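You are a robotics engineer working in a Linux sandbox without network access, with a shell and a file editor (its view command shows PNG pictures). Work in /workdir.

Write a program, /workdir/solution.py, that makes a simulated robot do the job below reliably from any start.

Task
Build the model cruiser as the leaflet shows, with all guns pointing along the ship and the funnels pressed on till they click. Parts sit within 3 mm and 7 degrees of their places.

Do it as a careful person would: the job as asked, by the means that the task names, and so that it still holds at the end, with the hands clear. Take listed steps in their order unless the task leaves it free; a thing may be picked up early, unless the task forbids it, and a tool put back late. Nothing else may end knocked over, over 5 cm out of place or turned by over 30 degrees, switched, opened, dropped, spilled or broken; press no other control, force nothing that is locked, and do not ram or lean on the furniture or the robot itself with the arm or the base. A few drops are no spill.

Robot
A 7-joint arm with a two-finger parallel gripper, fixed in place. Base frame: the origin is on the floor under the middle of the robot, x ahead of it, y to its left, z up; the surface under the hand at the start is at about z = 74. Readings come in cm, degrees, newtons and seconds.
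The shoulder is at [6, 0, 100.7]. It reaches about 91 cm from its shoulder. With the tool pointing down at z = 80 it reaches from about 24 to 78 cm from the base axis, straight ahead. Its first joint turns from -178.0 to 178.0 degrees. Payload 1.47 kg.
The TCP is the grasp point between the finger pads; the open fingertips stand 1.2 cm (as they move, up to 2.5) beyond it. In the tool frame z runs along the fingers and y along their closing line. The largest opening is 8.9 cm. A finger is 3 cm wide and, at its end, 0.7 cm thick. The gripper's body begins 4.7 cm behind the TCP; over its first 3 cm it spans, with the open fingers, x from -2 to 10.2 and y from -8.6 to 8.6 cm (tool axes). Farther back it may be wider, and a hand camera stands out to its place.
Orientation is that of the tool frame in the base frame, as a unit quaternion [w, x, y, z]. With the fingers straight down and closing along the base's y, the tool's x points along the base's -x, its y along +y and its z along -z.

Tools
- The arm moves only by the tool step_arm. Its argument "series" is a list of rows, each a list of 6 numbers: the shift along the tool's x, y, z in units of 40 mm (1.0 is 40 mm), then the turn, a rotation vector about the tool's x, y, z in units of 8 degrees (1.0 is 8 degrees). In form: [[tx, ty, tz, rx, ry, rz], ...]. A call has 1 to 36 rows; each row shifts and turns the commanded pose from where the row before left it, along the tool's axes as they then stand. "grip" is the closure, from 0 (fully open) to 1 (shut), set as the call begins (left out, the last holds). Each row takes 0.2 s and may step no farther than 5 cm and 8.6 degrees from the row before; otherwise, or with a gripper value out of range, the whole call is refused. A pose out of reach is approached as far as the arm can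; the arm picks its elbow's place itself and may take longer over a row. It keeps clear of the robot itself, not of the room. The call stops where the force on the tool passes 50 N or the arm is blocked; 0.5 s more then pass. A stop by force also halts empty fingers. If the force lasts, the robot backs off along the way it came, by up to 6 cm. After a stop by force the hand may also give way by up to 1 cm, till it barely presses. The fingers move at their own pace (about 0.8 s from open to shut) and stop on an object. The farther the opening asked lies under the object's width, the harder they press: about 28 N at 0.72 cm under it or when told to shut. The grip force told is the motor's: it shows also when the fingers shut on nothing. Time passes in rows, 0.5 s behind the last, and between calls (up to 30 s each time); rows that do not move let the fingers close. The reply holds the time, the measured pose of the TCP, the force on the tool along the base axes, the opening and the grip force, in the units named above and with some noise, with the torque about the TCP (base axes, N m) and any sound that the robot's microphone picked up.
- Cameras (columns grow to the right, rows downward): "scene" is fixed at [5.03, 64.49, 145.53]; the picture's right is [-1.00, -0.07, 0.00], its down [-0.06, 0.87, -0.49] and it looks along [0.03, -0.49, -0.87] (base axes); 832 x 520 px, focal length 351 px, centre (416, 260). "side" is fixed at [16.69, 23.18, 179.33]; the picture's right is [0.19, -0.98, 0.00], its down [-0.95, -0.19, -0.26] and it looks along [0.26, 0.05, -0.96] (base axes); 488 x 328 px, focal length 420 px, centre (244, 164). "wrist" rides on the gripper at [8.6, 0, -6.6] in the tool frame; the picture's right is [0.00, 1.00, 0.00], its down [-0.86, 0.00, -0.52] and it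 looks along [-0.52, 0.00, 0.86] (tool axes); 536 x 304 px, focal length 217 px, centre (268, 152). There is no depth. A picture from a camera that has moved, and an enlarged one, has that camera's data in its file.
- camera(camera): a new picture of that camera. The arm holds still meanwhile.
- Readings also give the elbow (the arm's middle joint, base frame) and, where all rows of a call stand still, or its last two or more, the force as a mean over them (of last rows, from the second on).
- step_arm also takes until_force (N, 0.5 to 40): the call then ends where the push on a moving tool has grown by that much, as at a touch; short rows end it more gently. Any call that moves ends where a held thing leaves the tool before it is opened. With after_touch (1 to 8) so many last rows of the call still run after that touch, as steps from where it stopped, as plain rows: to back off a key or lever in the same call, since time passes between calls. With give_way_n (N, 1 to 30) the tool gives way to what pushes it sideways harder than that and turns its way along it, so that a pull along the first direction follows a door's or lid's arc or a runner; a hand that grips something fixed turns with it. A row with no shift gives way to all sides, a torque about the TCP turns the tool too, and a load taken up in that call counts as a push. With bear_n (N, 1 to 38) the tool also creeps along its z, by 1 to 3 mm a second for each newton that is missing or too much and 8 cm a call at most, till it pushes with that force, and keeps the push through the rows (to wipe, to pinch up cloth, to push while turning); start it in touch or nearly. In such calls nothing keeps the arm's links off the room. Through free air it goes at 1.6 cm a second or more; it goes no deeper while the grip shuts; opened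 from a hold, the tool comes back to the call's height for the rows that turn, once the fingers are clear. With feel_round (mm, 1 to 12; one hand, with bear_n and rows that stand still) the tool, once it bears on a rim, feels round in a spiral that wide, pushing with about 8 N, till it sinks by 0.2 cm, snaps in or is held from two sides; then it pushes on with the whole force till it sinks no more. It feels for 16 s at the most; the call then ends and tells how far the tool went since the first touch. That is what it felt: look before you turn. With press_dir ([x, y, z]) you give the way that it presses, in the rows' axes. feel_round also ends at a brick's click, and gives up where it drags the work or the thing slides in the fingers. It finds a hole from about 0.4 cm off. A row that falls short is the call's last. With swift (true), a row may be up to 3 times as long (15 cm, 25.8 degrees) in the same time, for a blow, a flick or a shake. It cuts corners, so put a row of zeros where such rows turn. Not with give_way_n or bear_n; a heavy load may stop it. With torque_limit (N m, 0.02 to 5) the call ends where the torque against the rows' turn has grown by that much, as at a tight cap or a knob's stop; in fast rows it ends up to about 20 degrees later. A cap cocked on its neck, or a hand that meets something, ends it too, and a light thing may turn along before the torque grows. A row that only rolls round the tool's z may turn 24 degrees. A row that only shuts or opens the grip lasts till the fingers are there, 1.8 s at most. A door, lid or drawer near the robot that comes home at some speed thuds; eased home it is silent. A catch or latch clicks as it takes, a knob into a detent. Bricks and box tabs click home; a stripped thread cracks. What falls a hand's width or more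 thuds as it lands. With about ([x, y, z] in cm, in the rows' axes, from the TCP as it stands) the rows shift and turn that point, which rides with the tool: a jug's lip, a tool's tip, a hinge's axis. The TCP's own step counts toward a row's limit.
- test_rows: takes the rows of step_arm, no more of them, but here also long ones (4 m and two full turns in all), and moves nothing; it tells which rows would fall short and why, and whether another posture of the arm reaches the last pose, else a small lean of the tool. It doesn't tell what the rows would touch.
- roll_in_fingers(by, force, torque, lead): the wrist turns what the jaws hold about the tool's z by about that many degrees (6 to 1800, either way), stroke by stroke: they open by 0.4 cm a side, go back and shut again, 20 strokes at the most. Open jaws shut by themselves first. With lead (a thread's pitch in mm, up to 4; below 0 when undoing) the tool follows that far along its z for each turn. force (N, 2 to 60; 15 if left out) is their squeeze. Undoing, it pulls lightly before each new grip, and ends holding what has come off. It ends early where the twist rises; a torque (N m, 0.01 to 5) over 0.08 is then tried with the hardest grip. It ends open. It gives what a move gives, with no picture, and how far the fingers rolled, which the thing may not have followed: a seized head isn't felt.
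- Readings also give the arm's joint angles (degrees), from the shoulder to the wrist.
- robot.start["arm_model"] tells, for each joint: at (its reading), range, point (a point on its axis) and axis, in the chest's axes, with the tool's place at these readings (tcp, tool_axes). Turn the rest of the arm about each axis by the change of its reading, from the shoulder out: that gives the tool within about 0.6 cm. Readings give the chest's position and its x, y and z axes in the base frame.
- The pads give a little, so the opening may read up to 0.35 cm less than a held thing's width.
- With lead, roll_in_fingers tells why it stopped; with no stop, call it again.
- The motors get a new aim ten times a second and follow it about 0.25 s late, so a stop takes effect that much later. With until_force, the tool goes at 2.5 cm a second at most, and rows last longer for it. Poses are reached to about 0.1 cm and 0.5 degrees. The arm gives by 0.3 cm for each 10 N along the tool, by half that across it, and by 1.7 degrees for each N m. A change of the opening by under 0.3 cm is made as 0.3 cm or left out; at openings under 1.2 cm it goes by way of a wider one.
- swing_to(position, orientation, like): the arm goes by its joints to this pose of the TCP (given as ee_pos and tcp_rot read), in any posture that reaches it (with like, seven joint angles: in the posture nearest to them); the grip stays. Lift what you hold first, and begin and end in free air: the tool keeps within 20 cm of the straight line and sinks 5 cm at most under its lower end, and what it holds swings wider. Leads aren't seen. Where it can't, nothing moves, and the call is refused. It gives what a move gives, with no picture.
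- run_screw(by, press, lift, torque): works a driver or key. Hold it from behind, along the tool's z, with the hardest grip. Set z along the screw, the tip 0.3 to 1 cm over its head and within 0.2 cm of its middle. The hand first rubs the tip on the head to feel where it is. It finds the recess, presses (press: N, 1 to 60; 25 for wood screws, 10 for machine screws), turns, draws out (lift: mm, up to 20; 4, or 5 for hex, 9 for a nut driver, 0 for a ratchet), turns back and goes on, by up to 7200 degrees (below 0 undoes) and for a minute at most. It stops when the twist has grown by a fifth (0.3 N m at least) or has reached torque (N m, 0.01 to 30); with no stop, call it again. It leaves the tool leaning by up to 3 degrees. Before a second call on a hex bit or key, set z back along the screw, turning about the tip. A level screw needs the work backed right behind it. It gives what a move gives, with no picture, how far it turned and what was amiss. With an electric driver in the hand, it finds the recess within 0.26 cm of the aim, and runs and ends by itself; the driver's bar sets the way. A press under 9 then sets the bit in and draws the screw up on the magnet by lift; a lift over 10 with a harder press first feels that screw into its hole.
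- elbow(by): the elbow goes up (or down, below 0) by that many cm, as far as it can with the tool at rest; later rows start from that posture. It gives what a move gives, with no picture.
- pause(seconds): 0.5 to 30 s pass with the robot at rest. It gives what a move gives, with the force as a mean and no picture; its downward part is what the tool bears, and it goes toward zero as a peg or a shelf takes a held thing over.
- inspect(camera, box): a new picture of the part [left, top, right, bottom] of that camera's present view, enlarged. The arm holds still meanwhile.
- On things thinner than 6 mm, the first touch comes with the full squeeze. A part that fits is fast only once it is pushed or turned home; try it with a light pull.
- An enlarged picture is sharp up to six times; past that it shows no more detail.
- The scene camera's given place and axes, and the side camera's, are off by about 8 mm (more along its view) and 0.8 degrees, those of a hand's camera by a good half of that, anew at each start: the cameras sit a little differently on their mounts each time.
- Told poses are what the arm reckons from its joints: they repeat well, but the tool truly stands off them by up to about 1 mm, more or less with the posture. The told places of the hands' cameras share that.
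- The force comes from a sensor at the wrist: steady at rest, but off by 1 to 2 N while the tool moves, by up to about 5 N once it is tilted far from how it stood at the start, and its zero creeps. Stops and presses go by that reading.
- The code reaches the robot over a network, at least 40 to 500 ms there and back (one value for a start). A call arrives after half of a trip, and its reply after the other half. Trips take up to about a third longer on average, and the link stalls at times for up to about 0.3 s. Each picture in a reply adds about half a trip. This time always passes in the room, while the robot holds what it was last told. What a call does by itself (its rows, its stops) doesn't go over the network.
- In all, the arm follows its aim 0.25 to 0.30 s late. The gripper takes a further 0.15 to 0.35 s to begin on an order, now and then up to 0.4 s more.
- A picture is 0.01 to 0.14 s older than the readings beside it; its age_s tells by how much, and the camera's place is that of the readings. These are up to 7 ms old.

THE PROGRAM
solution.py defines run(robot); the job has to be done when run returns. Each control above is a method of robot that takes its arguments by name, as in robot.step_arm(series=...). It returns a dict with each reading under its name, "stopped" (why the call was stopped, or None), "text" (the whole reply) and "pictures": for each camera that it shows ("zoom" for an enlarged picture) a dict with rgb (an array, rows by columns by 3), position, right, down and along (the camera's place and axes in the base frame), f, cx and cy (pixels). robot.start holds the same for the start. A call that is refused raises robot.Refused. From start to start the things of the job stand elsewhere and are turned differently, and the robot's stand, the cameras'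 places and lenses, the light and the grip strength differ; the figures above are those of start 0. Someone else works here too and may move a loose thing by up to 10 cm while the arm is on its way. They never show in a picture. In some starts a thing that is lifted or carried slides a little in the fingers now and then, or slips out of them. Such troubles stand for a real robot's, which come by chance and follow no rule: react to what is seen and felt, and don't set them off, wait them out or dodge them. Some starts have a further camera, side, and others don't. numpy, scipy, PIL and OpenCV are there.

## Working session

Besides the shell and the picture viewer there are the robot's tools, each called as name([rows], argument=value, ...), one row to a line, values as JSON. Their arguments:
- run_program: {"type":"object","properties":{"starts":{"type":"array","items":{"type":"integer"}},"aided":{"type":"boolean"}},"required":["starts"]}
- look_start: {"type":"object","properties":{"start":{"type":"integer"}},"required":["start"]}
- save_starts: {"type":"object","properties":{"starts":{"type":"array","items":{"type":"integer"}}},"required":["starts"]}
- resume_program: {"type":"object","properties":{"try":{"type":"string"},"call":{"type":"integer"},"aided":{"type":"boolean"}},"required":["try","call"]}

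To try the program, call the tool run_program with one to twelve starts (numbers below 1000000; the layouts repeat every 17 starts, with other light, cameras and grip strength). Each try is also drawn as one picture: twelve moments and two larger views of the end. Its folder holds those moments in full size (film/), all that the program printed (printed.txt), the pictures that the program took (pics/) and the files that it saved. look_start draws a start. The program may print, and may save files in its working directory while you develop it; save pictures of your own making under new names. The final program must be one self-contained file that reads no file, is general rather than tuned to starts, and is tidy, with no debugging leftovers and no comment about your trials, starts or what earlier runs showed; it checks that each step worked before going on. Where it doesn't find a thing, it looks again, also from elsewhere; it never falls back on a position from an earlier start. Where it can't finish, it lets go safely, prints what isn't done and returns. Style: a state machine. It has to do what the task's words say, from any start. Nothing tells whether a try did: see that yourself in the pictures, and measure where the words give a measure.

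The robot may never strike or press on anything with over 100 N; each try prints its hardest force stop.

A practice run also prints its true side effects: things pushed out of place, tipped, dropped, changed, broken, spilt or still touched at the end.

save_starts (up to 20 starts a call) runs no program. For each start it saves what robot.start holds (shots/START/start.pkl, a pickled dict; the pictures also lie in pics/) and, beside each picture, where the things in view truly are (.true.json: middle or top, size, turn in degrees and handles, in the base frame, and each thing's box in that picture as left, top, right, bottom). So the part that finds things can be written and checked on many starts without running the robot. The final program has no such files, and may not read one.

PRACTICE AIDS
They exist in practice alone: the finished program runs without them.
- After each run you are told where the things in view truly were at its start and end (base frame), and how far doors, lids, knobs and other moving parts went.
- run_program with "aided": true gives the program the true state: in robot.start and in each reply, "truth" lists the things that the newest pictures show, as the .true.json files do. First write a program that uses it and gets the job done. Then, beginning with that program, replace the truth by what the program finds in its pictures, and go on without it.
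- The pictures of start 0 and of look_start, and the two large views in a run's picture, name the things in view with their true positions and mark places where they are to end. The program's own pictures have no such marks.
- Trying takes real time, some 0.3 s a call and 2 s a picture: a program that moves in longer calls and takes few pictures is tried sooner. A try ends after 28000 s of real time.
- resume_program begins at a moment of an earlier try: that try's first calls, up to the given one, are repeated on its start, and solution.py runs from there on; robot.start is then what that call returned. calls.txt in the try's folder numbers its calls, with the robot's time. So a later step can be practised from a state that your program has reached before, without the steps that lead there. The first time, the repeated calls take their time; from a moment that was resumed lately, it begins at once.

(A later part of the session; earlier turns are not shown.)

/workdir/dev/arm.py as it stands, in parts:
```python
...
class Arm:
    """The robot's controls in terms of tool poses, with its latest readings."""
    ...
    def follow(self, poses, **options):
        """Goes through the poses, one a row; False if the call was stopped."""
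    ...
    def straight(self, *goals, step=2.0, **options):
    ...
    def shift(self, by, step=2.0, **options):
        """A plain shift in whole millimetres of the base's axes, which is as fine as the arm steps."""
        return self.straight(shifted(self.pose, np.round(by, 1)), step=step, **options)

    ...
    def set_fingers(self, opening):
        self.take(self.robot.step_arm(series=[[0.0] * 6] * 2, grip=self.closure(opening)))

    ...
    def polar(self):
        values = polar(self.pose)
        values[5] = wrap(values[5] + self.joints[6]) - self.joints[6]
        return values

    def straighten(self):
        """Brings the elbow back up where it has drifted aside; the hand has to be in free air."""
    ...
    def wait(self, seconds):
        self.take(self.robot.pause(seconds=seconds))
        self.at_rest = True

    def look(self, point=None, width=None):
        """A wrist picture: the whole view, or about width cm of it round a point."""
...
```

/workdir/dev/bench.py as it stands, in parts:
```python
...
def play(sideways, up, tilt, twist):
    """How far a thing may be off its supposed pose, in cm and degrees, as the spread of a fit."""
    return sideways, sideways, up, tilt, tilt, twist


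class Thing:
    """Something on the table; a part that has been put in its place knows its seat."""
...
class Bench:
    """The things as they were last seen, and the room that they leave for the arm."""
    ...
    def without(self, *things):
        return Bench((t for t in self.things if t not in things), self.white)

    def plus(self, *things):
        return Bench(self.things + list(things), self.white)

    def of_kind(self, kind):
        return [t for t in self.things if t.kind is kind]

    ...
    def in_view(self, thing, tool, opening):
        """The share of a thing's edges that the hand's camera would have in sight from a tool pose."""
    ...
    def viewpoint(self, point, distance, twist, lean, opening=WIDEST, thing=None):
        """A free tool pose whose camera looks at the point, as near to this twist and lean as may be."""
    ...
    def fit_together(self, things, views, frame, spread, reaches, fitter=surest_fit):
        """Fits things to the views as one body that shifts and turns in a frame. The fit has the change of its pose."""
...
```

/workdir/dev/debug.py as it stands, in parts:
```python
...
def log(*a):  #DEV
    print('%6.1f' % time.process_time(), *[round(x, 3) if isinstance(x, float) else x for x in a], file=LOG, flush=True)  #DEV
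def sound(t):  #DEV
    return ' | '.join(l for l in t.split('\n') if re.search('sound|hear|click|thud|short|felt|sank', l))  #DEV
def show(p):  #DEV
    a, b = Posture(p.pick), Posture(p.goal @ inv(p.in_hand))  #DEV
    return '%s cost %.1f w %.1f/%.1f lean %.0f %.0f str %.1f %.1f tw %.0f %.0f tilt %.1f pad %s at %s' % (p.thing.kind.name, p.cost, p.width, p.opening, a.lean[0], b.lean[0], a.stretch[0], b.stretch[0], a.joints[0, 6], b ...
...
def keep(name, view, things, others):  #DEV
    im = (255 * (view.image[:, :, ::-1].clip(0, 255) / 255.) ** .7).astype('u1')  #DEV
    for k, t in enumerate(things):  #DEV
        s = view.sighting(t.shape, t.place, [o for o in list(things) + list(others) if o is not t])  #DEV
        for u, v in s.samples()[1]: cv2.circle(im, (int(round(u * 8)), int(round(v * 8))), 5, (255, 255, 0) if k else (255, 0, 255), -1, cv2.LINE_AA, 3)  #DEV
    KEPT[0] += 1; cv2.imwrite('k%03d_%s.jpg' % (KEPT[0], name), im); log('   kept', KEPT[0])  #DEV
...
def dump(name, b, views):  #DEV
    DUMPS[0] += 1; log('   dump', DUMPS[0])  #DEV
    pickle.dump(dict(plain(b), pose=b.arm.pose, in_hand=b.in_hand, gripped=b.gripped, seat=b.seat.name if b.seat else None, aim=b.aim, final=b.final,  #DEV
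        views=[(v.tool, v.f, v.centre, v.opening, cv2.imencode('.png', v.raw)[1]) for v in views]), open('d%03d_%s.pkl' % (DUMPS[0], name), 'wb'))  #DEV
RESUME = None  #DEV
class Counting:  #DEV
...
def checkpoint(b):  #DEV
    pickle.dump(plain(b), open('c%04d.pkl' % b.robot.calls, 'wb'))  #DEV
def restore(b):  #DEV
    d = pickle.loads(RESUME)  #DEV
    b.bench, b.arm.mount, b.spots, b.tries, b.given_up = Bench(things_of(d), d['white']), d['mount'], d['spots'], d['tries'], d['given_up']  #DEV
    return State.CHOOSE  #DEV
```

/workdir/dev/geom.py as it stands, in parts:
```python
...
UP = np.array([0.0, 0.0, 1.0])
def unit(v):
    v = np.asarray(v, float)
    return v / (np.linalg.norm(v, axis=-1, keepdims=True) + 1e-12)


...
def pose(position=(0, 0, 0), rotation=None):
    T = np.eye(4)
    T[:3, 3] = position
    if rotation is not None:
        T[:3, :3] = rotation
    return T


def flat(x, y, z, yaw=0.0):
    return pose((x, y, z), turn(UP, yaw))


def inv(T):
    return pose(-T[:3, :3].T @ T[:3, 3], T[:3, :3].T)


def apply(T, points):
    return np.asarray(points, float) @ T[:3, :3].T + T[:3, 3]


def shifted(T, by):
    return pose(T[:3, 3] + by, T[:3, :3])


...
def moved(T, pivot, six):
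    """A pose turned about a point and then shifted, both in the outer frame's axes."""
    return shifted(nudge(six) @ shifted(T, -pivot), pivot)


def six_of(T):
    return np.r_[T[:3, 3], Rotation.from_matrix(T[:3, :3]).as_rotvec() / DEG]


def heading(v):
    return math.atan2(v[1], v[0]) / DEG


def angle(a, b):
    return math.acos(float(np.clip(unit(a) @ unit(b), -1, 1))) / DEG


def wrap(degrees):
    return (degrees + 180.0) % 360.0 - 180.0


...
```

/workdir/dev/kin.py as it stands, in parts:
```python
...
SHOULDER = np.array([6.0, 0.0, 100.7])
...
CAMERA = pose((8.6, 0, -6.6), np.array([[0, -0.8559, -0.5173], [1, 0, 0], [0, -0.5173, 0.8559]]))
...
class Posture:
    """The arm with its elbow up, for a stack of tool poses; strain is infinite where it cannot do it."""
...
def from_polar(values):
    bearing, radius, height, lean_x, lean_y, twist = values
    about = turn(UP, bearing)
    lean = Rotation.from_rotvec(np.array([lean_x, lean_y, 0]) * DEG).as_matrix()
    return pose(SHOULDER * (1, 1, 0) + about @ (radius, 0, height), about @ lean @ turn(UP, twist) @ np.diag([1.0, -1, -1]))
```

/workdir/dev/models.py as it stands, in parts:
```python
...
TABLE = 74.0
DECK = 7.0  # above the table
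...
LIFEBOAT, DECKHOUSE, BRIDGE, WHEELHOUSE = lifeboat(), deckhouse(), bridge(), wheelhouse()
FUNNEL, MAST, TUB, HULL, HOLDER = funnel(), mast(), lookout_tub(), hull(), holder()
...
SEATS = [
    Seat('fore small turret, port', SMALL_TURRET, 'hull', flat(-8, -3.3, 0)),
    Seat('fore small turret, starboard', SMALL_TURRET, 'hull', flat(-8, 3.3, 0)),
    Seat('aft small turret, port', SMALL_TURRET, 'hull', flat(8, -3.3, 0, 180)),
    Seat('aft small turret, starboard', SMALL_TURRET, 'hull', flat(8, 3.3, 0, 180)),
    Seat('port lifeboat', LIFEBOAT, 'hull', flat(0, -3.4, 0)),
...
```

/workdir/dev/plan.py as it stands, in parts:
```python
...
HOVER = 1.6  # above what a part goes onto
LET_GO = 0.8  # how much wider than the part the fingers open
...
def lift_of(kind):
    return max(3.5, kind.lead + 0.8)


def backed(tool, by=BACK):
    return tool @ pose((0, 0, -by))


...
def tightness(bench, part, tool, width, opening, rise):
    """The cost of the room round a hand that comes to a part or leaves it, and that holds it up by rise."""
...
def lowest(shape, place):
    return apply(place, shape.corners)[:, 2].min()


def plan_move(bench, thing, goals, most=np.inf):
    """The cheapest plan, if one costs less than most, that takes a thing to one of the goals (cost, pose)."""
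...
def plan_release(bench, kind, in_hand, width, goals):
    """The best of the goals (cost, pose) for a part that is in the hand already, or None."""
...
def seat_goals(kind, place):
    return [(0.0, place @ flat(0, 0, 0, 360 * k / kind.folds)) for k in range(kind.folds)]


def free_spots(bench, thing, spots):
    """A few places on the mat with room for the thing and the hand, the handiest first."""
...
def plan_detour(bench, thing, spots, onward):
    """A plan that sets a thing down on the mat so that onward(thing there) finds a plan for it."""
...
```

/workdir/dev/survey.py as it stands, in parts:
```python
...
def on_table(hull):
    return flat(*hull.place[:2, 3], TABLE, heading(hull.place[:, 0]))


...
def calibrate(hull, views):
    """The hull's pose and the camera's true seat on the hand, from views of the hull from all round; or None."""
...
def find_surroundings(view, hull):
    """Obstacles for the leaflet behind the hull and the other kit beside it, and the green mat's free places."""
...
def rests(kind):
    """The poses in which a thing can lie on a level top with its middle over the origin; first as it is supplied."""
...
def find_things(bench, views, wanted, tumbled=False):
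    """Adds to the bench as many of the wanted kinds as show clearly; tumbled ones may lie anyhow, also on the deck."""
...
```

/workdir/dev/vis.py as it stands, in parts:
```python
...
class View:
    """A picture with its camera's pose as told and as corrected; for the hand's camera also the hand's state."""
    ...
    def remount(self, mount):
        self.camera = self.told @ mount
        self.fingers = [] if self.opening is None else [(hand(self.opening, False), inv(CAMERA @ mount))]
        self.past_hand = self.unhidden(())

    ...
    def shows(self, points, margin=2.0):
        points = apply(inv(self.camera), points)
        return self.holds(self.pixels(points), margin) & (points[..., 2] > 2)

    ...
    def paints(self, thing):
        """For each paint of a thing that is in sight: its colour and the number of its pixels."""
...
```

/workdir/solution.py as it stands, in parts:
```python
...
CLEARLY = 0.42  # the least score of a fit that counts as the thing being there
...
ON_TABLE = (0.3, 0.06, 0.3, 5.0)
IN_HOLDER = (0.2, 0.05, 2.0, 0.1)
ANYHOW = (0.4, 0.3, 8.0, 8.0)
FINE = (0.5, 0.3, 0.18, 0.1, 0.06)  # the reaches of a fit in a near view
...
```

```bash
cd /workdir && cat > dev/job.py <<'E'
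# ---------------------------------------------------------------- the job

State = enum.Enum('State', 'FIND_HULL SURVEY CHOOSE SEARCH APPROACH GRASP CARRY RETHINK ALIGN FIND_AGAIN '
                           'LOWER PRESS RELEASE CHECK INSPECT FINISH DONE')

SURVEY_POINTS = ((-20, 0), (-20, -20), (2, -20), (24, -20), (24, 0), (2, 0))  # on the table, in the hull's axes
SQUEEZE = 0.8  # how much narrower than a part the fingers are told to close
TOUCH = 5.0  # newtons
PRESSES = (24.0, 31.0, 38.0)  # newtons on a funnel, till it clicks
GIVE = 0.065  # cm that the arm gives for each newton
MOST_TRIES = 9  # of each seat

GRIP_MIDDLE = np.array([0.0, 0.0, 1.7])
FIRMLY_HELD = (0.1, 0.06, 0.08, 0.6, 1.2, 1.5)  # in the tool's axes
SLID = (0.5, 0.06, 0.4, 0.6, 8.0, 2.0)
SEATED = play(0.1, 0.1, 1.5, 4.0)

# Where a part is tried after it has landed on top of what it should go onto: along the line of sight, and across it.
RETRIES = [(0, 0), (0, 0), (0.14, 0), (-0.14, 0), (0, 0.14), (0, -0.14), (0.27, 0), (-0.27, 0)]


class Dropped(Exception):
    """The part has left the fingers."""


class Load:
    """A part in the fingers. If final, aim is its goal in the frame of its seat; else a pose on the mat."""

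    def __init__(self, thing, width, in_hand, aim, final):
        self.thing, self.kind, self.width, self.aim, self.final = thing, thing.kind, width, aim, final
        self.gripped = self.in_hand = in_hand  # as it is known to have been gripped, and as it was last seen
        self.target = None  # where its foot is to end, as last seen
        self.counts = collections.Counter()


def misplacement(kind, place, wanted):
    """How far a part is from a pose, in cm and in degrees."""
    off, middle = inv(wanted) @ place, kind.shape.middle * UP
    twist = 0 if kind.folds > 2 else wrap(heading(off[:, 0]) * kind.folds) / kind.folds
    return np.linalg.norm(apply(off, middle) - middle), math.hypot(twist, angle(off[:3, 2], UP))


def fit_in_hand(bench, kind, gripped, views):
    """Fits a held part to views from one tool pose. The fit has its pose in the hand, and tells if it has slid."""
    def fit_from(start, spread, fitter=surest_fit):
        part = Thing(kind, tool @ moved(gripped, GRIP_MIDDLE, start))
        fit = bench.fit(part, views, spread, FINE, fitter, tool @ pose(GRIP_MIDDLE))
        fit.in_hand, fit.slid = inv(tool) @ fit.place, spread is SLID
        return fit

    tool = views[0].tool
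    firm = fit_from(np.zeros(6), FIRMLY_HELD)
    strained = (np.abs(firm.values[:6]) > 2.5 * np.array(FIRMLY_HELD)).any()
    if firm.match > 0.68 and not strained:
        return firm
    starts = [(x, 0, z, 0, 0, 0) for x in (-0.8, 0, 0.8) for z in (0, 0.8)] + [(0, 0, 0, 0, a, 0) for a in (-15, 15)]
    slid = max((fit_from(start, SLID, Fit) for start in starts), key=lambda fit: fit.match)
    return slid if slid.match > firm.match + (-0.02 if strained else 0.08) else firm


class Builder:
    """The state machine: each state is the method of its name, and returns the next state."""

    def __init__(self, robot):
        self.robot, self.arm, self.bench = robot, Arm(robot), Bench()
        self.wide_view = None  # of the hull and all round it
        self.spots = np.zeros((0, 3))  # places on the mat
        self.seat = self.plan = self.load = None
        self.final = False  # whether the plan ends at the seat, not on the mat
        self.lost_at = None
        self.tries = collections.Counter()
        self.given_up = set()

    def run(self):
        state = State.FIND_HULL
        if RESUME: state = restore(self)  #DEV
        while state is not State.DONE:
            log('STATE', state.name, self.seat.name if self.seat else '', self.robot.calls)  #DEV
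            if state is State.CHOOSE: checkpoint(self)  #DEV
            try:
                state = getattr(self, state.name.lower())()
            except Dropped:
                log('DROPPED', self.load.kind.name, state.name, self.held().middle, self.arm.heard)  #DEV
                state, self.load = self.lose(self.held().middle), None
            except self.robot.Refused:
                log('REFUSED')  #DEV
                self.tries['refused'] += 1
                state = State.FINISH if self.tries['refused'] < 3 else State.DONE
        undone = [seat.name for seat in SEATS if seat.name not in self.built()]
        print('Not done: ' + '; '.join(undone) if undone else 'The cruiser is built.')

    # What the states share

    def built(self):
        """The hull and the parts that are in their seats, by name."""
        return {t.seat.name if t.seat else 'hull': t for t in self.bench.things if t.seat or t.kind is HULL}

    def loose(self, kind):
        return [t for t in self.bench.of_kind(kind) if not t.seat]

    def missing(self):
        kinds = [seat.kind for seat in SEATS] + [HOLDER]
        for thing in self.bench.things:
            if thing.kind in kinds:
                kinds.remove(thing.kind)
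        return kinds

    def lose(self, point):
        """Begins a search for something that was last known near a point."""
        self.lost_at, self.tries['search'] = point, 0
        return State.SEARCH

    def seat_place(self, seat):
        return self.built()[seat.base].place @ seat.offset

    def held(self):
        return Thing(self.load.kind, self.arm.pose @ self.load.in_hand)

    def goal(self):
        return self.seat_place(self.seat) @ self.load.aim if self.load.final else self.load.aim

    def height(self):
        return self.held().place[2, 3] - self.load.target[2]

    def check_load(self):
        if self.load and self.arm.opening < self.load.width - 0.4:
            raise Dropped

    def travel(self, goal):
        """Takes the hand and its load to a tool pose by a free route; False if it does not get there."""
        load = self.load and (self.load.kind.shape, self.load.in_hand)
        route = None if goal is None else self.bench.route(self.arm.polar(), polar(goal), self.arm.opening, load)
        if route is None:
            log('NO ROUTE', goal is None)  #DEV
            return False
        self.arm.follow(route)
        self.check_load()
        off = six_of(inv(self.arm.pose) @ goal)
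        if not (np.linalg.norm(off[:3]) < 0.6 and np.linalg.norm(off[3:]) < 3): log('NOT THERE', off, Posture(goal).joints, self.arm.text)  #DEV
        return np.linalg.norm(off[:3]) < 0.6 and np.linalg.norm(off[3:]) < 3

    def rise(self):
        """Takes the hand up into free air, and sets the arm's posture right there."""
        high = self.arm.polar()
        high[1:5] = np.clip(high[1], 42, 62), max(high[2], TABLE + 30), 0, 0
        high[5] = np.clip(high[5], -120, 120)
        if self.travel(from_polar(high)):
            self.arm.straighten()

    def overlook(self, point, distance=41, twist=0, lean=20, width=51):
        """A view of a point from above, square to the hull but for twist; None if the hand cannot get there."""
        twist += wrap(heading(self.bench.hull.place[:, 1]) - heading(point - SHOULDER))
        if self.travel(self.bench.viewpoint(point, distance, twist, lean, self.arm.opening)):
            return self.arm.look(point, width) if width else self.arm.look()
        return None

    def overlook_all(self, twist=0):
        frame = on_table(self.bench.hull)
        views = [self.overlook(apply(frame, (x, y, 0)), twist=twist) for x, y in SURVEY_POINTS]
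        return [view for view in views if view]

    def move_ship(self, place):
        change = place @ inv(self.bench.hull.place)
        for thing in self.built().values():
            thing.place = change @ thing.place

    def locate_base(self, seat, views, scene):
        """The pose of what a seat is on, as these near views show it; None if the ship is not as expected."""
        built, point = self.built(), self.seat_place(seat)[:3, 3]
        ship = scene.fit_together(built.values(), views, pose(point), play(0.15, 0.08, 0.15, 0.3), FINE)
        log('SHIP', ship.match, ship.values)  #DEV
        if ship.match < 0.55:
            return None
        base = Thing(built[seat.base].kind, ship.change @ built[seat.base].place)
        scene = scene.without(built[seat.base])
        if base.kind is MAST:
            fit = scene.fit(base, views, play(0.04, 0.02, 1.5, 0.1), FINE, frame=pose(base.place[:3, 3]))
        else:
            fit = scene.fit(base, views, play(0.04, 0.03, 0.15, 0.1 if base.kind is HULL else 0.7), FINE[2:], frame=pose(point))
        log('BASE', fit.match, fit.values)  #DEV
        if np.linalg.norm(ship.values[:2]) > 0.15 or abs(ship.values[5]) > 0.3:
            self.move_ship(moved(built['hull'].place, point, ship.values[:6] * (1, 1, 0, 0, 0, 1)))
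        return fit.place

    def judge(self, thing):
        """Looks at a part that was put in its seat. The fit has its place on the ship, and tells if it sits right."""
        seat, kind = thing.seat, thing.kind
        views = [self.arm.look(thing.middle, 3.5 * (thing.shape.radius + 1.2)), self.arm.look(thing.middle, 34)]
        dump('check', self, views)  #DEV
        base = self.locate_base(seat, views, self.bench)
        if base is None:
            return None
        wanted, scene = base @ seat.offset, self.bench.without(thing)
        expected = Thing(kind, wanted @ inv(self.seat_place(seat)) @ thing.place)
        fit = scene.fit(expected, views, SEATED, FINE)
        if fit.match < 0.7:
            fit = max(fit, scene.fit(expected, views, ANYHOW, (0.9,) + FINE), key=lambda f: f.match)
        distance, turned = misplacement(kind, fit.place, wanted)
        leaning = kind in (MAST, TUB) and angle((base if kind is TUB else fit.place)[:3, 2], UP) > 1.5
        fit.right = fit.match > 0.55 and distance < 0.24 and turned < 4.5 and not leaning
        log('CHECK', seat.name, fit.right, fit.match, fit.values, np.array([distance, turned])); keep('check', views[0], [Thing(kind, fit.place)], scene.things)  #DEV
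        fit.place = self.seat_place(seat) @ inv(wanted) @ fit.place
        return fit

    # The states

    def find_hull(self):
        guesses = [find_hull(View(picture, opening=self.arm.opening if name == 'wrist' else None))
                   for name, picture in self.robot.start['pictures'].items()]
        points = [place[:3, 3] - DECK * UP for score, place in sorted(guesses, key=lambda g: -g[0]) if score > 0.3]
        points += [from_polar((bearing, 60, TABLE, 0, 0, 0))[:3, 3] for bearing in (0, 40, 80, -40, -80)]
        for point in points:
            for _ in range(2):
                if not self.travel(self.bench.viewpoint(point, 46, 0, 20)):
                    break
                self.arm.straighten()
                self.wide_view = self.arm.look()
                score, place = find_hull(self.wide_view)
                if score < 0.48:
                    break
                if np.linalg.norm((place[:3, 3] - point)[:2]) < 8:
                    place = self.bench.fit(Thing(HULL, place), [self.wide_view], LEVEL, (1.2, 0.6, 0.4)).place
                    self.bench.things = [Thing(HULL, place)]
                    return State.SURVEY
                point = place[:3, 3] - DECK * UP
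        return State.FINISH

    def survey(self):
        bench, hull = self.bench, self.bench.hull
        obstacles, self.spots = find_surroundings(self.wide_view, hull)
        bench.things += obstacles
        views = self.overlook_all()
        self.arm.straighten()
        near = [self.overlook(apply(hull.place, (x, 0, 0)), 24, twist, 0, 28)
                for x, twist in ((-13, -110), (13, -110), (13, 110), (-13, 110))]
        of_hull = [view for view in [self.wide_view] + views + near
                   if view and view.shows(apply(hull.place, hull.shape.points)).mean() > 0.25]
        calibration = calibrate(hull, of_hull)
        if calibration is None:
            self.tries['survey'] += 1
            return State.FIND_HULL if self.tries['survey'] < 3 else State.FINISH
        hull.place, self.arm.mount = calibration
        for view in views + of_hull:
            view.remount(self.arm.mount)
        whites = [view.paints(hull).get('white', (None, 0)) for view in of_hull]
        bench.white = np.median([colour for colour, count in whites if count > 300], axis=0)
        find_things(bench, views, self.missing())
        return State.SEARCH if self.missing() else State.CHOOSE

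    def choose(self):
        built = self.built()
        self.seat = seat = next((s for s in SEATS if s.name not in built and s.name not in self.given_up
                                 and s.base in built), None)
        if seat is None:
            return State.INSPECT
        self.tries[seat.name] += 1
        parts = self.loose(seat.kind)
        goals, self.plan = seat_goals(seat.kind, self.seat_place(seat)), None
        for part in [p for p in parts if p.middle[2] > TABLE + DECK and p.kind is not MAST] or parts:
            self.plan = plan_move(self.bench, part, goals, self.plan.cost if self.plan else np.inf) or self.plan
        self.final = True
        for part in parts if not self.plan or self.plan.cost > 11 else ():
            most = self.plan.cost - 3 if self.plan else 20
            detour = plan_detour(self.bench, part, self.spots, lambda there: plan_move(self.bench.without(part), there, goals, most))
            if detour:
                self.plan, self.final = detour, False
                break
        if not self.plan or self.tries[seat.name] > MOST_TRIES:
            log('GIVEN UP', seat.name)  #DEV
            self.given_up.add(seat.name)
            return State.CHOOSE
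        log('PLAN', show(self.plan), self.final)  #DEV
        return State.APPROACH

    def search(self):
        """Looks for what is missing: first round the place where it was lost, then everywhere."""
        turn_of_search = self.tries['search']
        self.tries['search'] += 1
        if self.lost_at is not None and turn_of_search < 3:
            twist, distance, lean = ((0, 34, 20), (110, 28, 0), (-110, 28, 0))[turn_of_search]
            views = [view for view in [self.overlook(np.r_[self.lost_at[:2], TABLE], distance, twist, lean, 44)] if view]
        else:
            views = self.overlook_all(twist=(0, 60, -60)[turn_of_search % 3])
        dump('search', self, views)  #DEV
        for tumbled in (False, True):
            find_things(self.bench, views, self.missing(), tumbled)
        log('SEARCHED', [k.name for k in self.missing()])  #DEV
        return State.SEARCH if self.missing() and turn_of_search < 5 else State.CHOOSE

    def approach(self):
        arm, plan, thing = self.arm, self.plan, self.plan.thing
        if abs(arm.joints[2]) > 30:
            self.rise()
        stand = backed(plan.pick)
        if self.bench.in_view(thing, stand, plan.opening) < (0.3 if thing.kind in (DECKHOUSE, MAST) else 0.6):
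            stand = self.bench.viewpoint(thing.middle, 22, polar(stand)[5], 0, plan.opening, thing)
        if plan.opening < arm.opening:
            arm.set_fingers(plan.opening)
        if not self.travel(stand):
            self.rise()
            return State.CHOOSE
        arm.set_fingers(plan.opening)
        view = arm.look(thing.middle, 3.5 * (thing.shape.radius + 0.9))
        on_mat = abs(lowest(thing.shape, thing.place) - TABLE) < 0.15 and abs(thing.place[2, :3]).max() > 0.999
        spread = ON_TABLE if on_mat else IN_HOLDER if thing.kind is MAST and thing.place[2, 2] > 0.9 else ANYHOW
        fit = self.bench.fit(thing, [view], spread, FINE)
        log('SEEN', fit.score, fit.match, fit.values); keep('pick', view, [Thing(thing.kind, fit.place)], self.bench.without(thing).things)  #DEV
        if max(fit.score, 0.75 * fit.match) < CLEARLY:
            gone = [thing] + (self.bench.of_kind(HOLDER) + self.loose(MAST) if thing.kind is MAST else [])
            self.rise()
            self.bench = self.bench.without(*gone)
            return self.lose(thing.middle)
        change, thing.place = fit.place @ inv(thing.place), fit.place
        if fit.shift > 0.6 or fit.turn > 8:
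            return State.CHOOSE
        self.plan = plan._replace(pick=change @ plan.pick)
        return State.GRASP

    def grasp(self):
        arm, plan = self.arm, self.plan
        if np.abs(arm.pose - backed(plan.pick)).max() > 1 and not self.travel(backed(plan.pick)):
            return State.CHOOSE
        arm.straight(backed(plan.pick, 2.6), step=1.0)
        arm.straight(plan.pick, step=0.25, until_force=TOUCH)
        off = (inv(arm.pose) @ plan.pick)[:3, 3]
        if np.linalg.norm(off) < 0.25:
            arm.set_fingers(plan.width - SQUEEZE)
            off = (inv(arm.pose) @ plan.pick)[:3, 3]
            log('GRIP', arm.opening, plan.width, arm.squeeze, off)  #DEV
            if abs(arm.opening - plan.width) < 0.45:
                aim = inv(self.seat_place(self.seat)) @ plan.goal if self.final else plan.goal
                self.load = Load(plan.thing, arm.opening, shifted(plan.in_hand, off * (1, 0, 1)), aim, self.final)
                self.bench = self.bench.without(plan.thing)
                arm.shift(lift_of(plan.thing.kind) * UP, step=0.8)
                self.check_load()
                return State.CARRY
            arm.set_fingers(plan.opening)
        log('MISSED', off)  #DEV
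        arm.straight(backed(arm.pose))
        return State.CHOOSE

    def carry(self):
        load = self.load
        load.counts['looks'] = 0
        if self.travel(shifted(self.goal() @ inv(load.in_hand), (load.kind.lead + HOVER) * UP)):
            return State.ALIGN
        return State.RETHINK

    def rethink(self):
        """Finds another way to the seat for the part as it now lies in the hand, or else a place on the mat."""
        load, bench = self.load, self.bench
        load.counts['rethinks'] += 1
        if load.final and load.counts['rethinks'] < 3:
            goals = [(10 * up, shifted(place, up * UP)) for up in (0, 0.1, 0.2)
                     for _, place in seat_goals(load.kind, self.seat_place(self.seat))]
            goal = plan_release(bench, load.kind, load.in_hand, load.width, goals)
            if goal is not None:
                load.aim = inv(self.seat_place(self.seat)) @ goal
                return State.CARRY
        load.final = False
        for spot in free_spots(bench, self.held(), self.spots)[max(load.counts['rethinks'] - 3, 0):]:
            goals = [(4 * k + 8 * up, flat(*(spot + up * UP), yaw) @ rest) for k, rest in enumerate(rests(load.kind))
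                     for up in (0, 0.3, 0.8) for yaw in range(0, 360, 30)]
            goals = [(cost, place) for cost, level in goals for _, place in seat_goals(load.kind, level)]
            load.aim = plan_release(bench, load.kind, load.in_hand, load.width, goals)
            if load.aim is not None:
                return State.CARRY
        return State.FINISH

    def align(self):
        """Looks at the part in the fingers and at its seat, and brings the one just over the other."""
        arm, load, held = self.arm, self.load, self.held()
        kind, lead = load.kind, load.kind.lead if load.final else 0.0
        load.counts['looks'] += 1
        foot = held.place[:3, 3]
        views = [arm.look(foot if kind is MAST else (held.middle + foot + self.goal()[:3, 3] + lead * UP) / 3, 13),
                 arm.look(held.middle, 34)]
        self.check_load()
        dump('align', self, views)  #DEV
        fit = fit_in_hand(self.bench, kind, load.gripped, views)
        log('HELD', fit.match, fit.values)  #DEV
        if fit.slid: log('SLID', kind.name, six_of(shifted(fit.in_hand, -GRIP_MIDDLE) @ inv(shifted(load.gripped, -GRIP_MIDDLE))))  #DEV
        if fit.match < 0.45 and load.final:
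            load.final = False
            return State.RETHINK
        load.in_hand = fit.in_hand
        held, goal = self.held(), self.goal()
        if fit.slid:
            load.gripped, tool = fit.in_hand, goal @ inv(fit.in_hand)
            room = tightness(self.bench, Thing(kind, goal), tool, load.width, load.width + LET_GO, lead + HOVER)
            if not np.isfinite(Posture(tool).strain[0] + room):
                return State.RETHINK
        load.target = goal[:3, 3]
        if load.final:
            base = self.locate_base(self.seat, views, self.bench.plus(held))
            if base is None:
                return State.FIND_AGAIN
            goal = base @ self.seat.offset @ load.aim
            load.target = base[:3, 3] + self.seat.offset[:3, 3] if kind is TUB else goal[:3, 3]
            keep('align', views[0], [held, Thing(self.built()[self.seat.base].kind, base)], self.bench.without(self.built()[self.seat.base]).things)  #DEV

        entry = shifted(goal, lead * (goal[:3, 2] if kind is TUB else UP) + 0.5 * UP)
        error = np.linalg.norm((held.place[:3, 3] - entry[:3, 3])[:2])
        log('ERROR', error, six_of(inv(entry) @ held.place))  #DEV
        again = load.final and load.counts['looks'] < 6 and (load.counts['looks'] < 2 or error > 0.3)
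        if again or not load.final or misplacement(HULL, held.place, entry)[1] > 0.7:
            arm.straight(entry @ inv(load.in_hand), step=0.5, until_force=2 * TOUCH)
            self.check_load()
        if again:
            return State.ALIGN
        sight = unit((foot - views[0].camera[:3, 3]) * (1, 1, 0))
        self.centre(entry[:3, 3] + RETRIES[load.counts['landings'] % len(RETRIES)] @ np.array([sight, np.cross(UP, sight)]))
        return State.LOWER

    def centre(self, point):
        """Shifts the hand on the level till the foot of its load is over a point."""
        for _ in range(3):
            error = (point - self.held().place[:3, 3]) * (1, 1, 0)
            if np.abs(error).max() > 0.06:
                self.arm.shift(error)
        self.check_load()
        log('LEFT', (point - self.held().place[:3, 3])[:2])  #DEV

    def find_again(self):
        """Looks for the ship where it is not as expected."""
        self.tries['find again'] += 1
        twist = 40 * (self.tries['find again'] % 3 - 1)
        view = self.overlook(self.bench.hull.place[:3, 3] - DECK * UP, 46, twist, 20, None)
        score, place = find_hull(view) if view else (0, None)
        if score > 0.3:
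            self.move_ship(place)
            fit = self.bench.fit_together(self.built().values(), [view], pose(place[:3, 3]), LEVEL, (1.2, 0.6, 0.4, 0.2))
            self.move_ship(fit.change @ place)
        log('FOUND AGAIN', score, six_of(self.bench.hull.place))  #DEV
        return State.RETHINK if self.load else State.CHOOSE

    def lower(self):
        """Sets the part down, and tells from the height of the touch whether it has gone onto its seat."""
        arm, load = self.arm, self.load
        kind, lead = load.kind, load.kind.lead
        if kind is TUB and load.final and arm.shift(-2 * UP, step=0.1, until_force=TOUCH):
            self.centre(load.target)
        arm.shift(-(self.height() + 0.3) * UP, step=0.1, until_force=TOUCH)
        self.check_load()
        height = self.height()
        log('DOWN', height, arm.force, bool(arm.stopped), sound(arm.text))  #DEV
        if not load.final:
            return State.RELEASE
        if height < (0.3 if kind is FUNNEL else min(0.4 * lead, 0.35)):
            return State.PRESS if kind is FUNNEL else State.RELEASE
        load.counts['landings'] += 1
        if lead < 1 and height < lead + 0.5:
            # The touch shows how far off the part was misjudged along the line of sight.
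            ray = self.held().middle - (arm.pose @ CAMERA)[:3, 3]
            excess = height - np.clip(height, lead - 0.15, lead)
            load.gripped = load.in_hand = shifted(load.in_hand, -excess / ray[2] * ray @ arm.pose[:3, :3])
        arm.shift(max(lead + 0.5 - self.height() + GIVE * arm.force[2], 0.3) * UP, step=0.5)
        self.check_load()
        if load.counts['landings'] < len(RETRIES):
            load.counts['looks'] = 1
            return State.ALIGN
        load.final = False
        return State.RETHINK

    def press(self):
        """Pushes a funnel home, harder each time, till it is heard to click."""
        arm = self.arm
        for push in PRESSES:
            arm.shift(-1.3 * GIVE * push * UP, step=0.1, until_force=push - max(arm.force[2], 0))
            self.check_load()
            log('PRESS', self.height(), arm.force, bool(arm.stopped), arm.heard, sound(arm.text))  #DEV
            if 'snap' in arm.heard or 'click' in arm.heard:
                return State.RELEASE
        return State.RELEASE

    def release(self):
        arm, load, thing = self.arm, self.load, self.load.thing
        if arm.force[2] > 3:
            arm.shift(GIVE * (arm.force[2] - 1.5) * UP, step=0.3)
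        thing.place, self.load = self.held().place, None
        self.bench.things.append(thing)
        if thing.kind in (MAST, TUB):  # a mast has to come to rest upright before the fingers leave it
            arm.set_fingers(load.width + 0.3)
            arm.wait(1.0)
        arm.set_fingers(load.width + LET_GO)
        arm.straight(backed(arm.pose, 1.5), backed(arm.pose), step=1.0)
        if load.final:
            thing.seat, thing.place = self.seat, self.seat_place(self.seat) @ flat(0, 0, 0, heading(load.aim[:, 0]))
            return State.CHECK
        thing.place = shifted(load.aim, (TABLE - lowest(thing.shape, load.aim)) * UP)
        return State.CHOOSE

    def check(self):
        """Makes sure that the part sits right, in doubt also from another side; if not, it counts as loose again."""
        thing, arm = self.built()[self.seat.name], self.arm
        fits = [self.judge(thing)]
        for twist in (90, -90):
            if not (fits[-1] and fits[-1].right) and sum(fit is not None for fit in fits) < 2:
                if self.travel(self.bench.viewpoint(thing.middle, 20, wrap(arm.polar()[5] + twist), 0, arm.opening, thing)):
                    fits.append(self.judge(thing))
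        fit = max((fit for fit in fits if fit), key=lambda f: f.match + 0.1 * f.right, default=None)
        if fit is None:
            return State.FIND_AGAIN
        if fit.right or thing.kind is FUNNEL:
            return State.CHOOSE
        log('WRONG', self.seat.name)  #DEV
        thing.seat, thing.place = None, fit.place
        if fit.match > 0.6:
            return State.CHOOSE
        self.rise()
        self.bench = self.bench.without(thing)
        return self.lose(thing.middle)

    def inspect(self):
        return State.FINISH

    def finish(self):
        if self.load:
            self.arm.shift((TABLE - lowest(self.load.kind.shape, self.held().place)) * UP, step=0.4, until_force=TOUCH)
            self.load.final, self.load.aim = False, self.held().place
            self.release()
        self.rise()
        return State.DONE


def run(robot):
    robot = Counting(robot)  #DEV
    Builder(robot).run()
E
sed -i 's/in_hand=b.in_hand, gripped=b.gripped, seat=b.seat.name if b.seat else None, aim=b.aim, final=b.final,/load=b.load and dict(b.load.__dict__, thing=None, kind=b.load.kind.name), seat=b.seat.name if b.seat else None,/' dev/debug.py; dev/b
```

```text
1904 ../solution.py
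```

run_program(starts=[26,1])

```text
start 26: the program ran to its end; ended at 1842 s after 886 calls; force stops 0; side effects: none; picture: runs/021_start26/film.png
truly, at the start (base frame, cm): cruiser hull middle [44.2, 48.8, 78.3], turned -45.0 degrees; small turret middle [37.6, 67.4, 74.7], turned -44.0 degrees; small turret middle [14.4, 56.0, 74.7], turned 27.0 degrees; small turret middle [29.5, 32.5, 74.7], turned 133.0 degrees; small turret middle [28.8, 39.6, 74.7], turned -48.0 degrees; twin turret middle [6.8, 50.5, 74.8], turned 4.0 degrees; lifeboat middle [20.5, 51.7, 74.7], turned 98.0 degrees; twin turret middle [52.1, 11.5, 74.8], turned -140.0 degrees; lifeboat middle [68.2, 41.2, 74.7], turned -12.0 degrees; deckhouse middle [36.9, 41.8, 75.4], turned -47.0 degrees; bridge middle [14.9, 47.6, 75.0], turned -145.0 degrees; wheelhouse middle [41.8, 21.3, 74.9], turned 5.0 degrees; mast middle [58.1, 17.4, 80.5], turned -67.0 degrees; lookout tub middle [36.1, 23.3, 74.6], turned 92.0 degrees; mast middle [62.5, 19.3, 80.5], turned -67.0 degrees; lookout tub middle [23.8, 68.8, 74.6], turned 108.0 degrees
truly, at the end (base frame, cm): cruiser hull middle [44.2, 48.9, 78.3], turned -45.0 degrees; small turret middle [52.9, 44.9, 81.7], turned 135.0 degrees; small turret middle [35.3, 52.9, 81.9], turned -47.0 degrees; small turret middle [47.6, 39.6, 82.1], turned 134.0 degrees; small turret middle [40.2, 57.8, 81.7], turned -53.0 degrees; twin turret middle [30.6, 62.5, 82.2], turned -46.0 degrees; lifeboat middle [41.7, 46.4, 81.9], turned 135.0 degrees; twin turret middle [57.8, 35.3, 82.2], turned 135.0 degrees; lifeboat middle [46.6, 51.3, 81.7], turned 135.0 degrees; deckhouse middle [42.9, 48.9, 82.9], turned -46.0 degrees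; bridge middle [36.5, 54.9, 84.7], turned -46.0 degrees; wheelhouse middle [36.4, 54.5, 86.1], turned 134.0 degrees; mast middle [37.3, 43.0, 74.4], turned 28.0 degrees; lookout tub middle [36.1, 23.3, 74.6], turned 92.0 degrees; mast middle [62.5, 19.3, 80.5], turned -67.0 degrees; lookout tub middle [23.8, 68.8, 74.6], turned 108.0 degrees
Not done: middle funnel; aft funnel; fore mast; aft mast; fore lookout tub; aft lookout tub

start 1: the program ran to its end; ended at 849 s after 517 calls; force stops 0; side effects: none; picture: runs/021_start1/film.png
truly, at the start (base frame, cm): cruiser hull middle [46.4, 63.5, 78.3], turned -48.0 degrees; small turret middle [25.5, 50.3, 74.7], turned 36.0 degrees; small turret middle [15.9, 52.3, 74.7], turned -85.0 degrees; small turret middle [70.4, 42.5, 74.7], turned 159.0 degrees; small turret middle [67.0, 29.5, 74.7], turned -130.0 degrees; twin turret middle [16.0, 68.4, 74.8], turned -43.0 degrees; lifeboat middle [30.0, 45.5, 74.7], turned -84.0 degrees; twin turret middle [53.3, 37.3, 74.8], turned 102.0 degrees; lifeboat middle [39.2, 41.4, 74.7], turned 128.0 degrees; deckhouse middle [42.1, 51.8, 75.4], turned -36.0 degrees; bridge middle [10.9, 64.6, 75.0], turned -79.0 degrees; wheelhouse middle [21.9, 53.8, 74.9], turned 21.0 degrees; mast middle [59.9, 31.2, 80.5], turned -45.0 degrees; lookout tub middle [18.3, 59.4, 74.6], turned 61.0 degrees; mast middle [63.3, 34.6, 80.5], turned -45.0 degrees; lookout tub middle [22.2, 63.3, 74.6], turned -99.0 degrees
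truly, at the end (base frame, cm): cruiser hull middle [46.4, 63.5, 78.3], turned -48.0 degrees; small turret middle [37.9, 68.0, 81.7], turned -48.0 degrees; small turret middle [42.8, 72.4, 81.7], turned -47.0 degrees; small turret middle [55.0, 59.1, 81.7], turned 132.0 degrees; small turret middle [50.1, 54.6, 81.7], turned 133.0 degrees; twin turret middle [33.5, 77.7, 82.2], turned -48.0 degrees; lifeboat middle [30.0, 45.5, 74.7], turned -84.0 degrees; twin turret middle [59.4, 49.3, 82.2], turned 133.0 degrees; lifeboat middle [44.0, 61.2, 81.7], turned -48.0 degrees; deckhouse middle [46.5, 63.6, 82.4], turned -48.0 degrees; bridge middle [40.6, 70.0, 84.2], turned -48.0 degrees; wheelhouse middle [40.7, 69.9, 85.7], turned 132.0 degrees; mast middle [37.6, 73.2, 87.1], turned -92.0 degrees; lookout tub middle [37.6, 73.2, 89.8], turned 102.0 degrees; mast middle [55.3, 53.9, 87.1], turned -108.0 degrees; lookout tub middle [55.3, 53.9, 89.8], turned 175.0 degrees
Not done: starboard lifeboat
```

```bash
cd /workdir; ls; ls dev; wc -l dev/*.py
```

```text
__pycache__
dev
pics
runs
shots
solution.py
start0
v
arm.py
b
bench.py
build.sh
cal0.pkl
debug.py
e1.py
e2.py
e3.py
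e4.py
geom.py
head.py
job.py
kin.py
ks
lg
measure_parts.py
models.py
mont.py
off.py
offsurvey.py
plan.py
remeasure.py
replay.py
rs
survey.py
vis.py
xlib.py
   111 dev/arm.py
   159 dev/bench.py
    51 dev/debug.py
    43 dev/e1.py
    20 dev/e2.py
    16 dev/e3.py
    32 dev/e4.py
   202 dev/geom.py
    11 dev/head.py
   528 dev/job.py
    97 dev/kin.py
    49 dev/measure_parts.py
   170 dev/models.py
    11 dev/mont.py
    36 dev/off.py
    18 dev/offsurvey.py
   172 dev/plan.py
    19 dev/remeasure.py
    16 dev/replay.py
   176 dev/survey.py
   227 dev/vis.py
    47 dev/xlib.py
  2211 total
```

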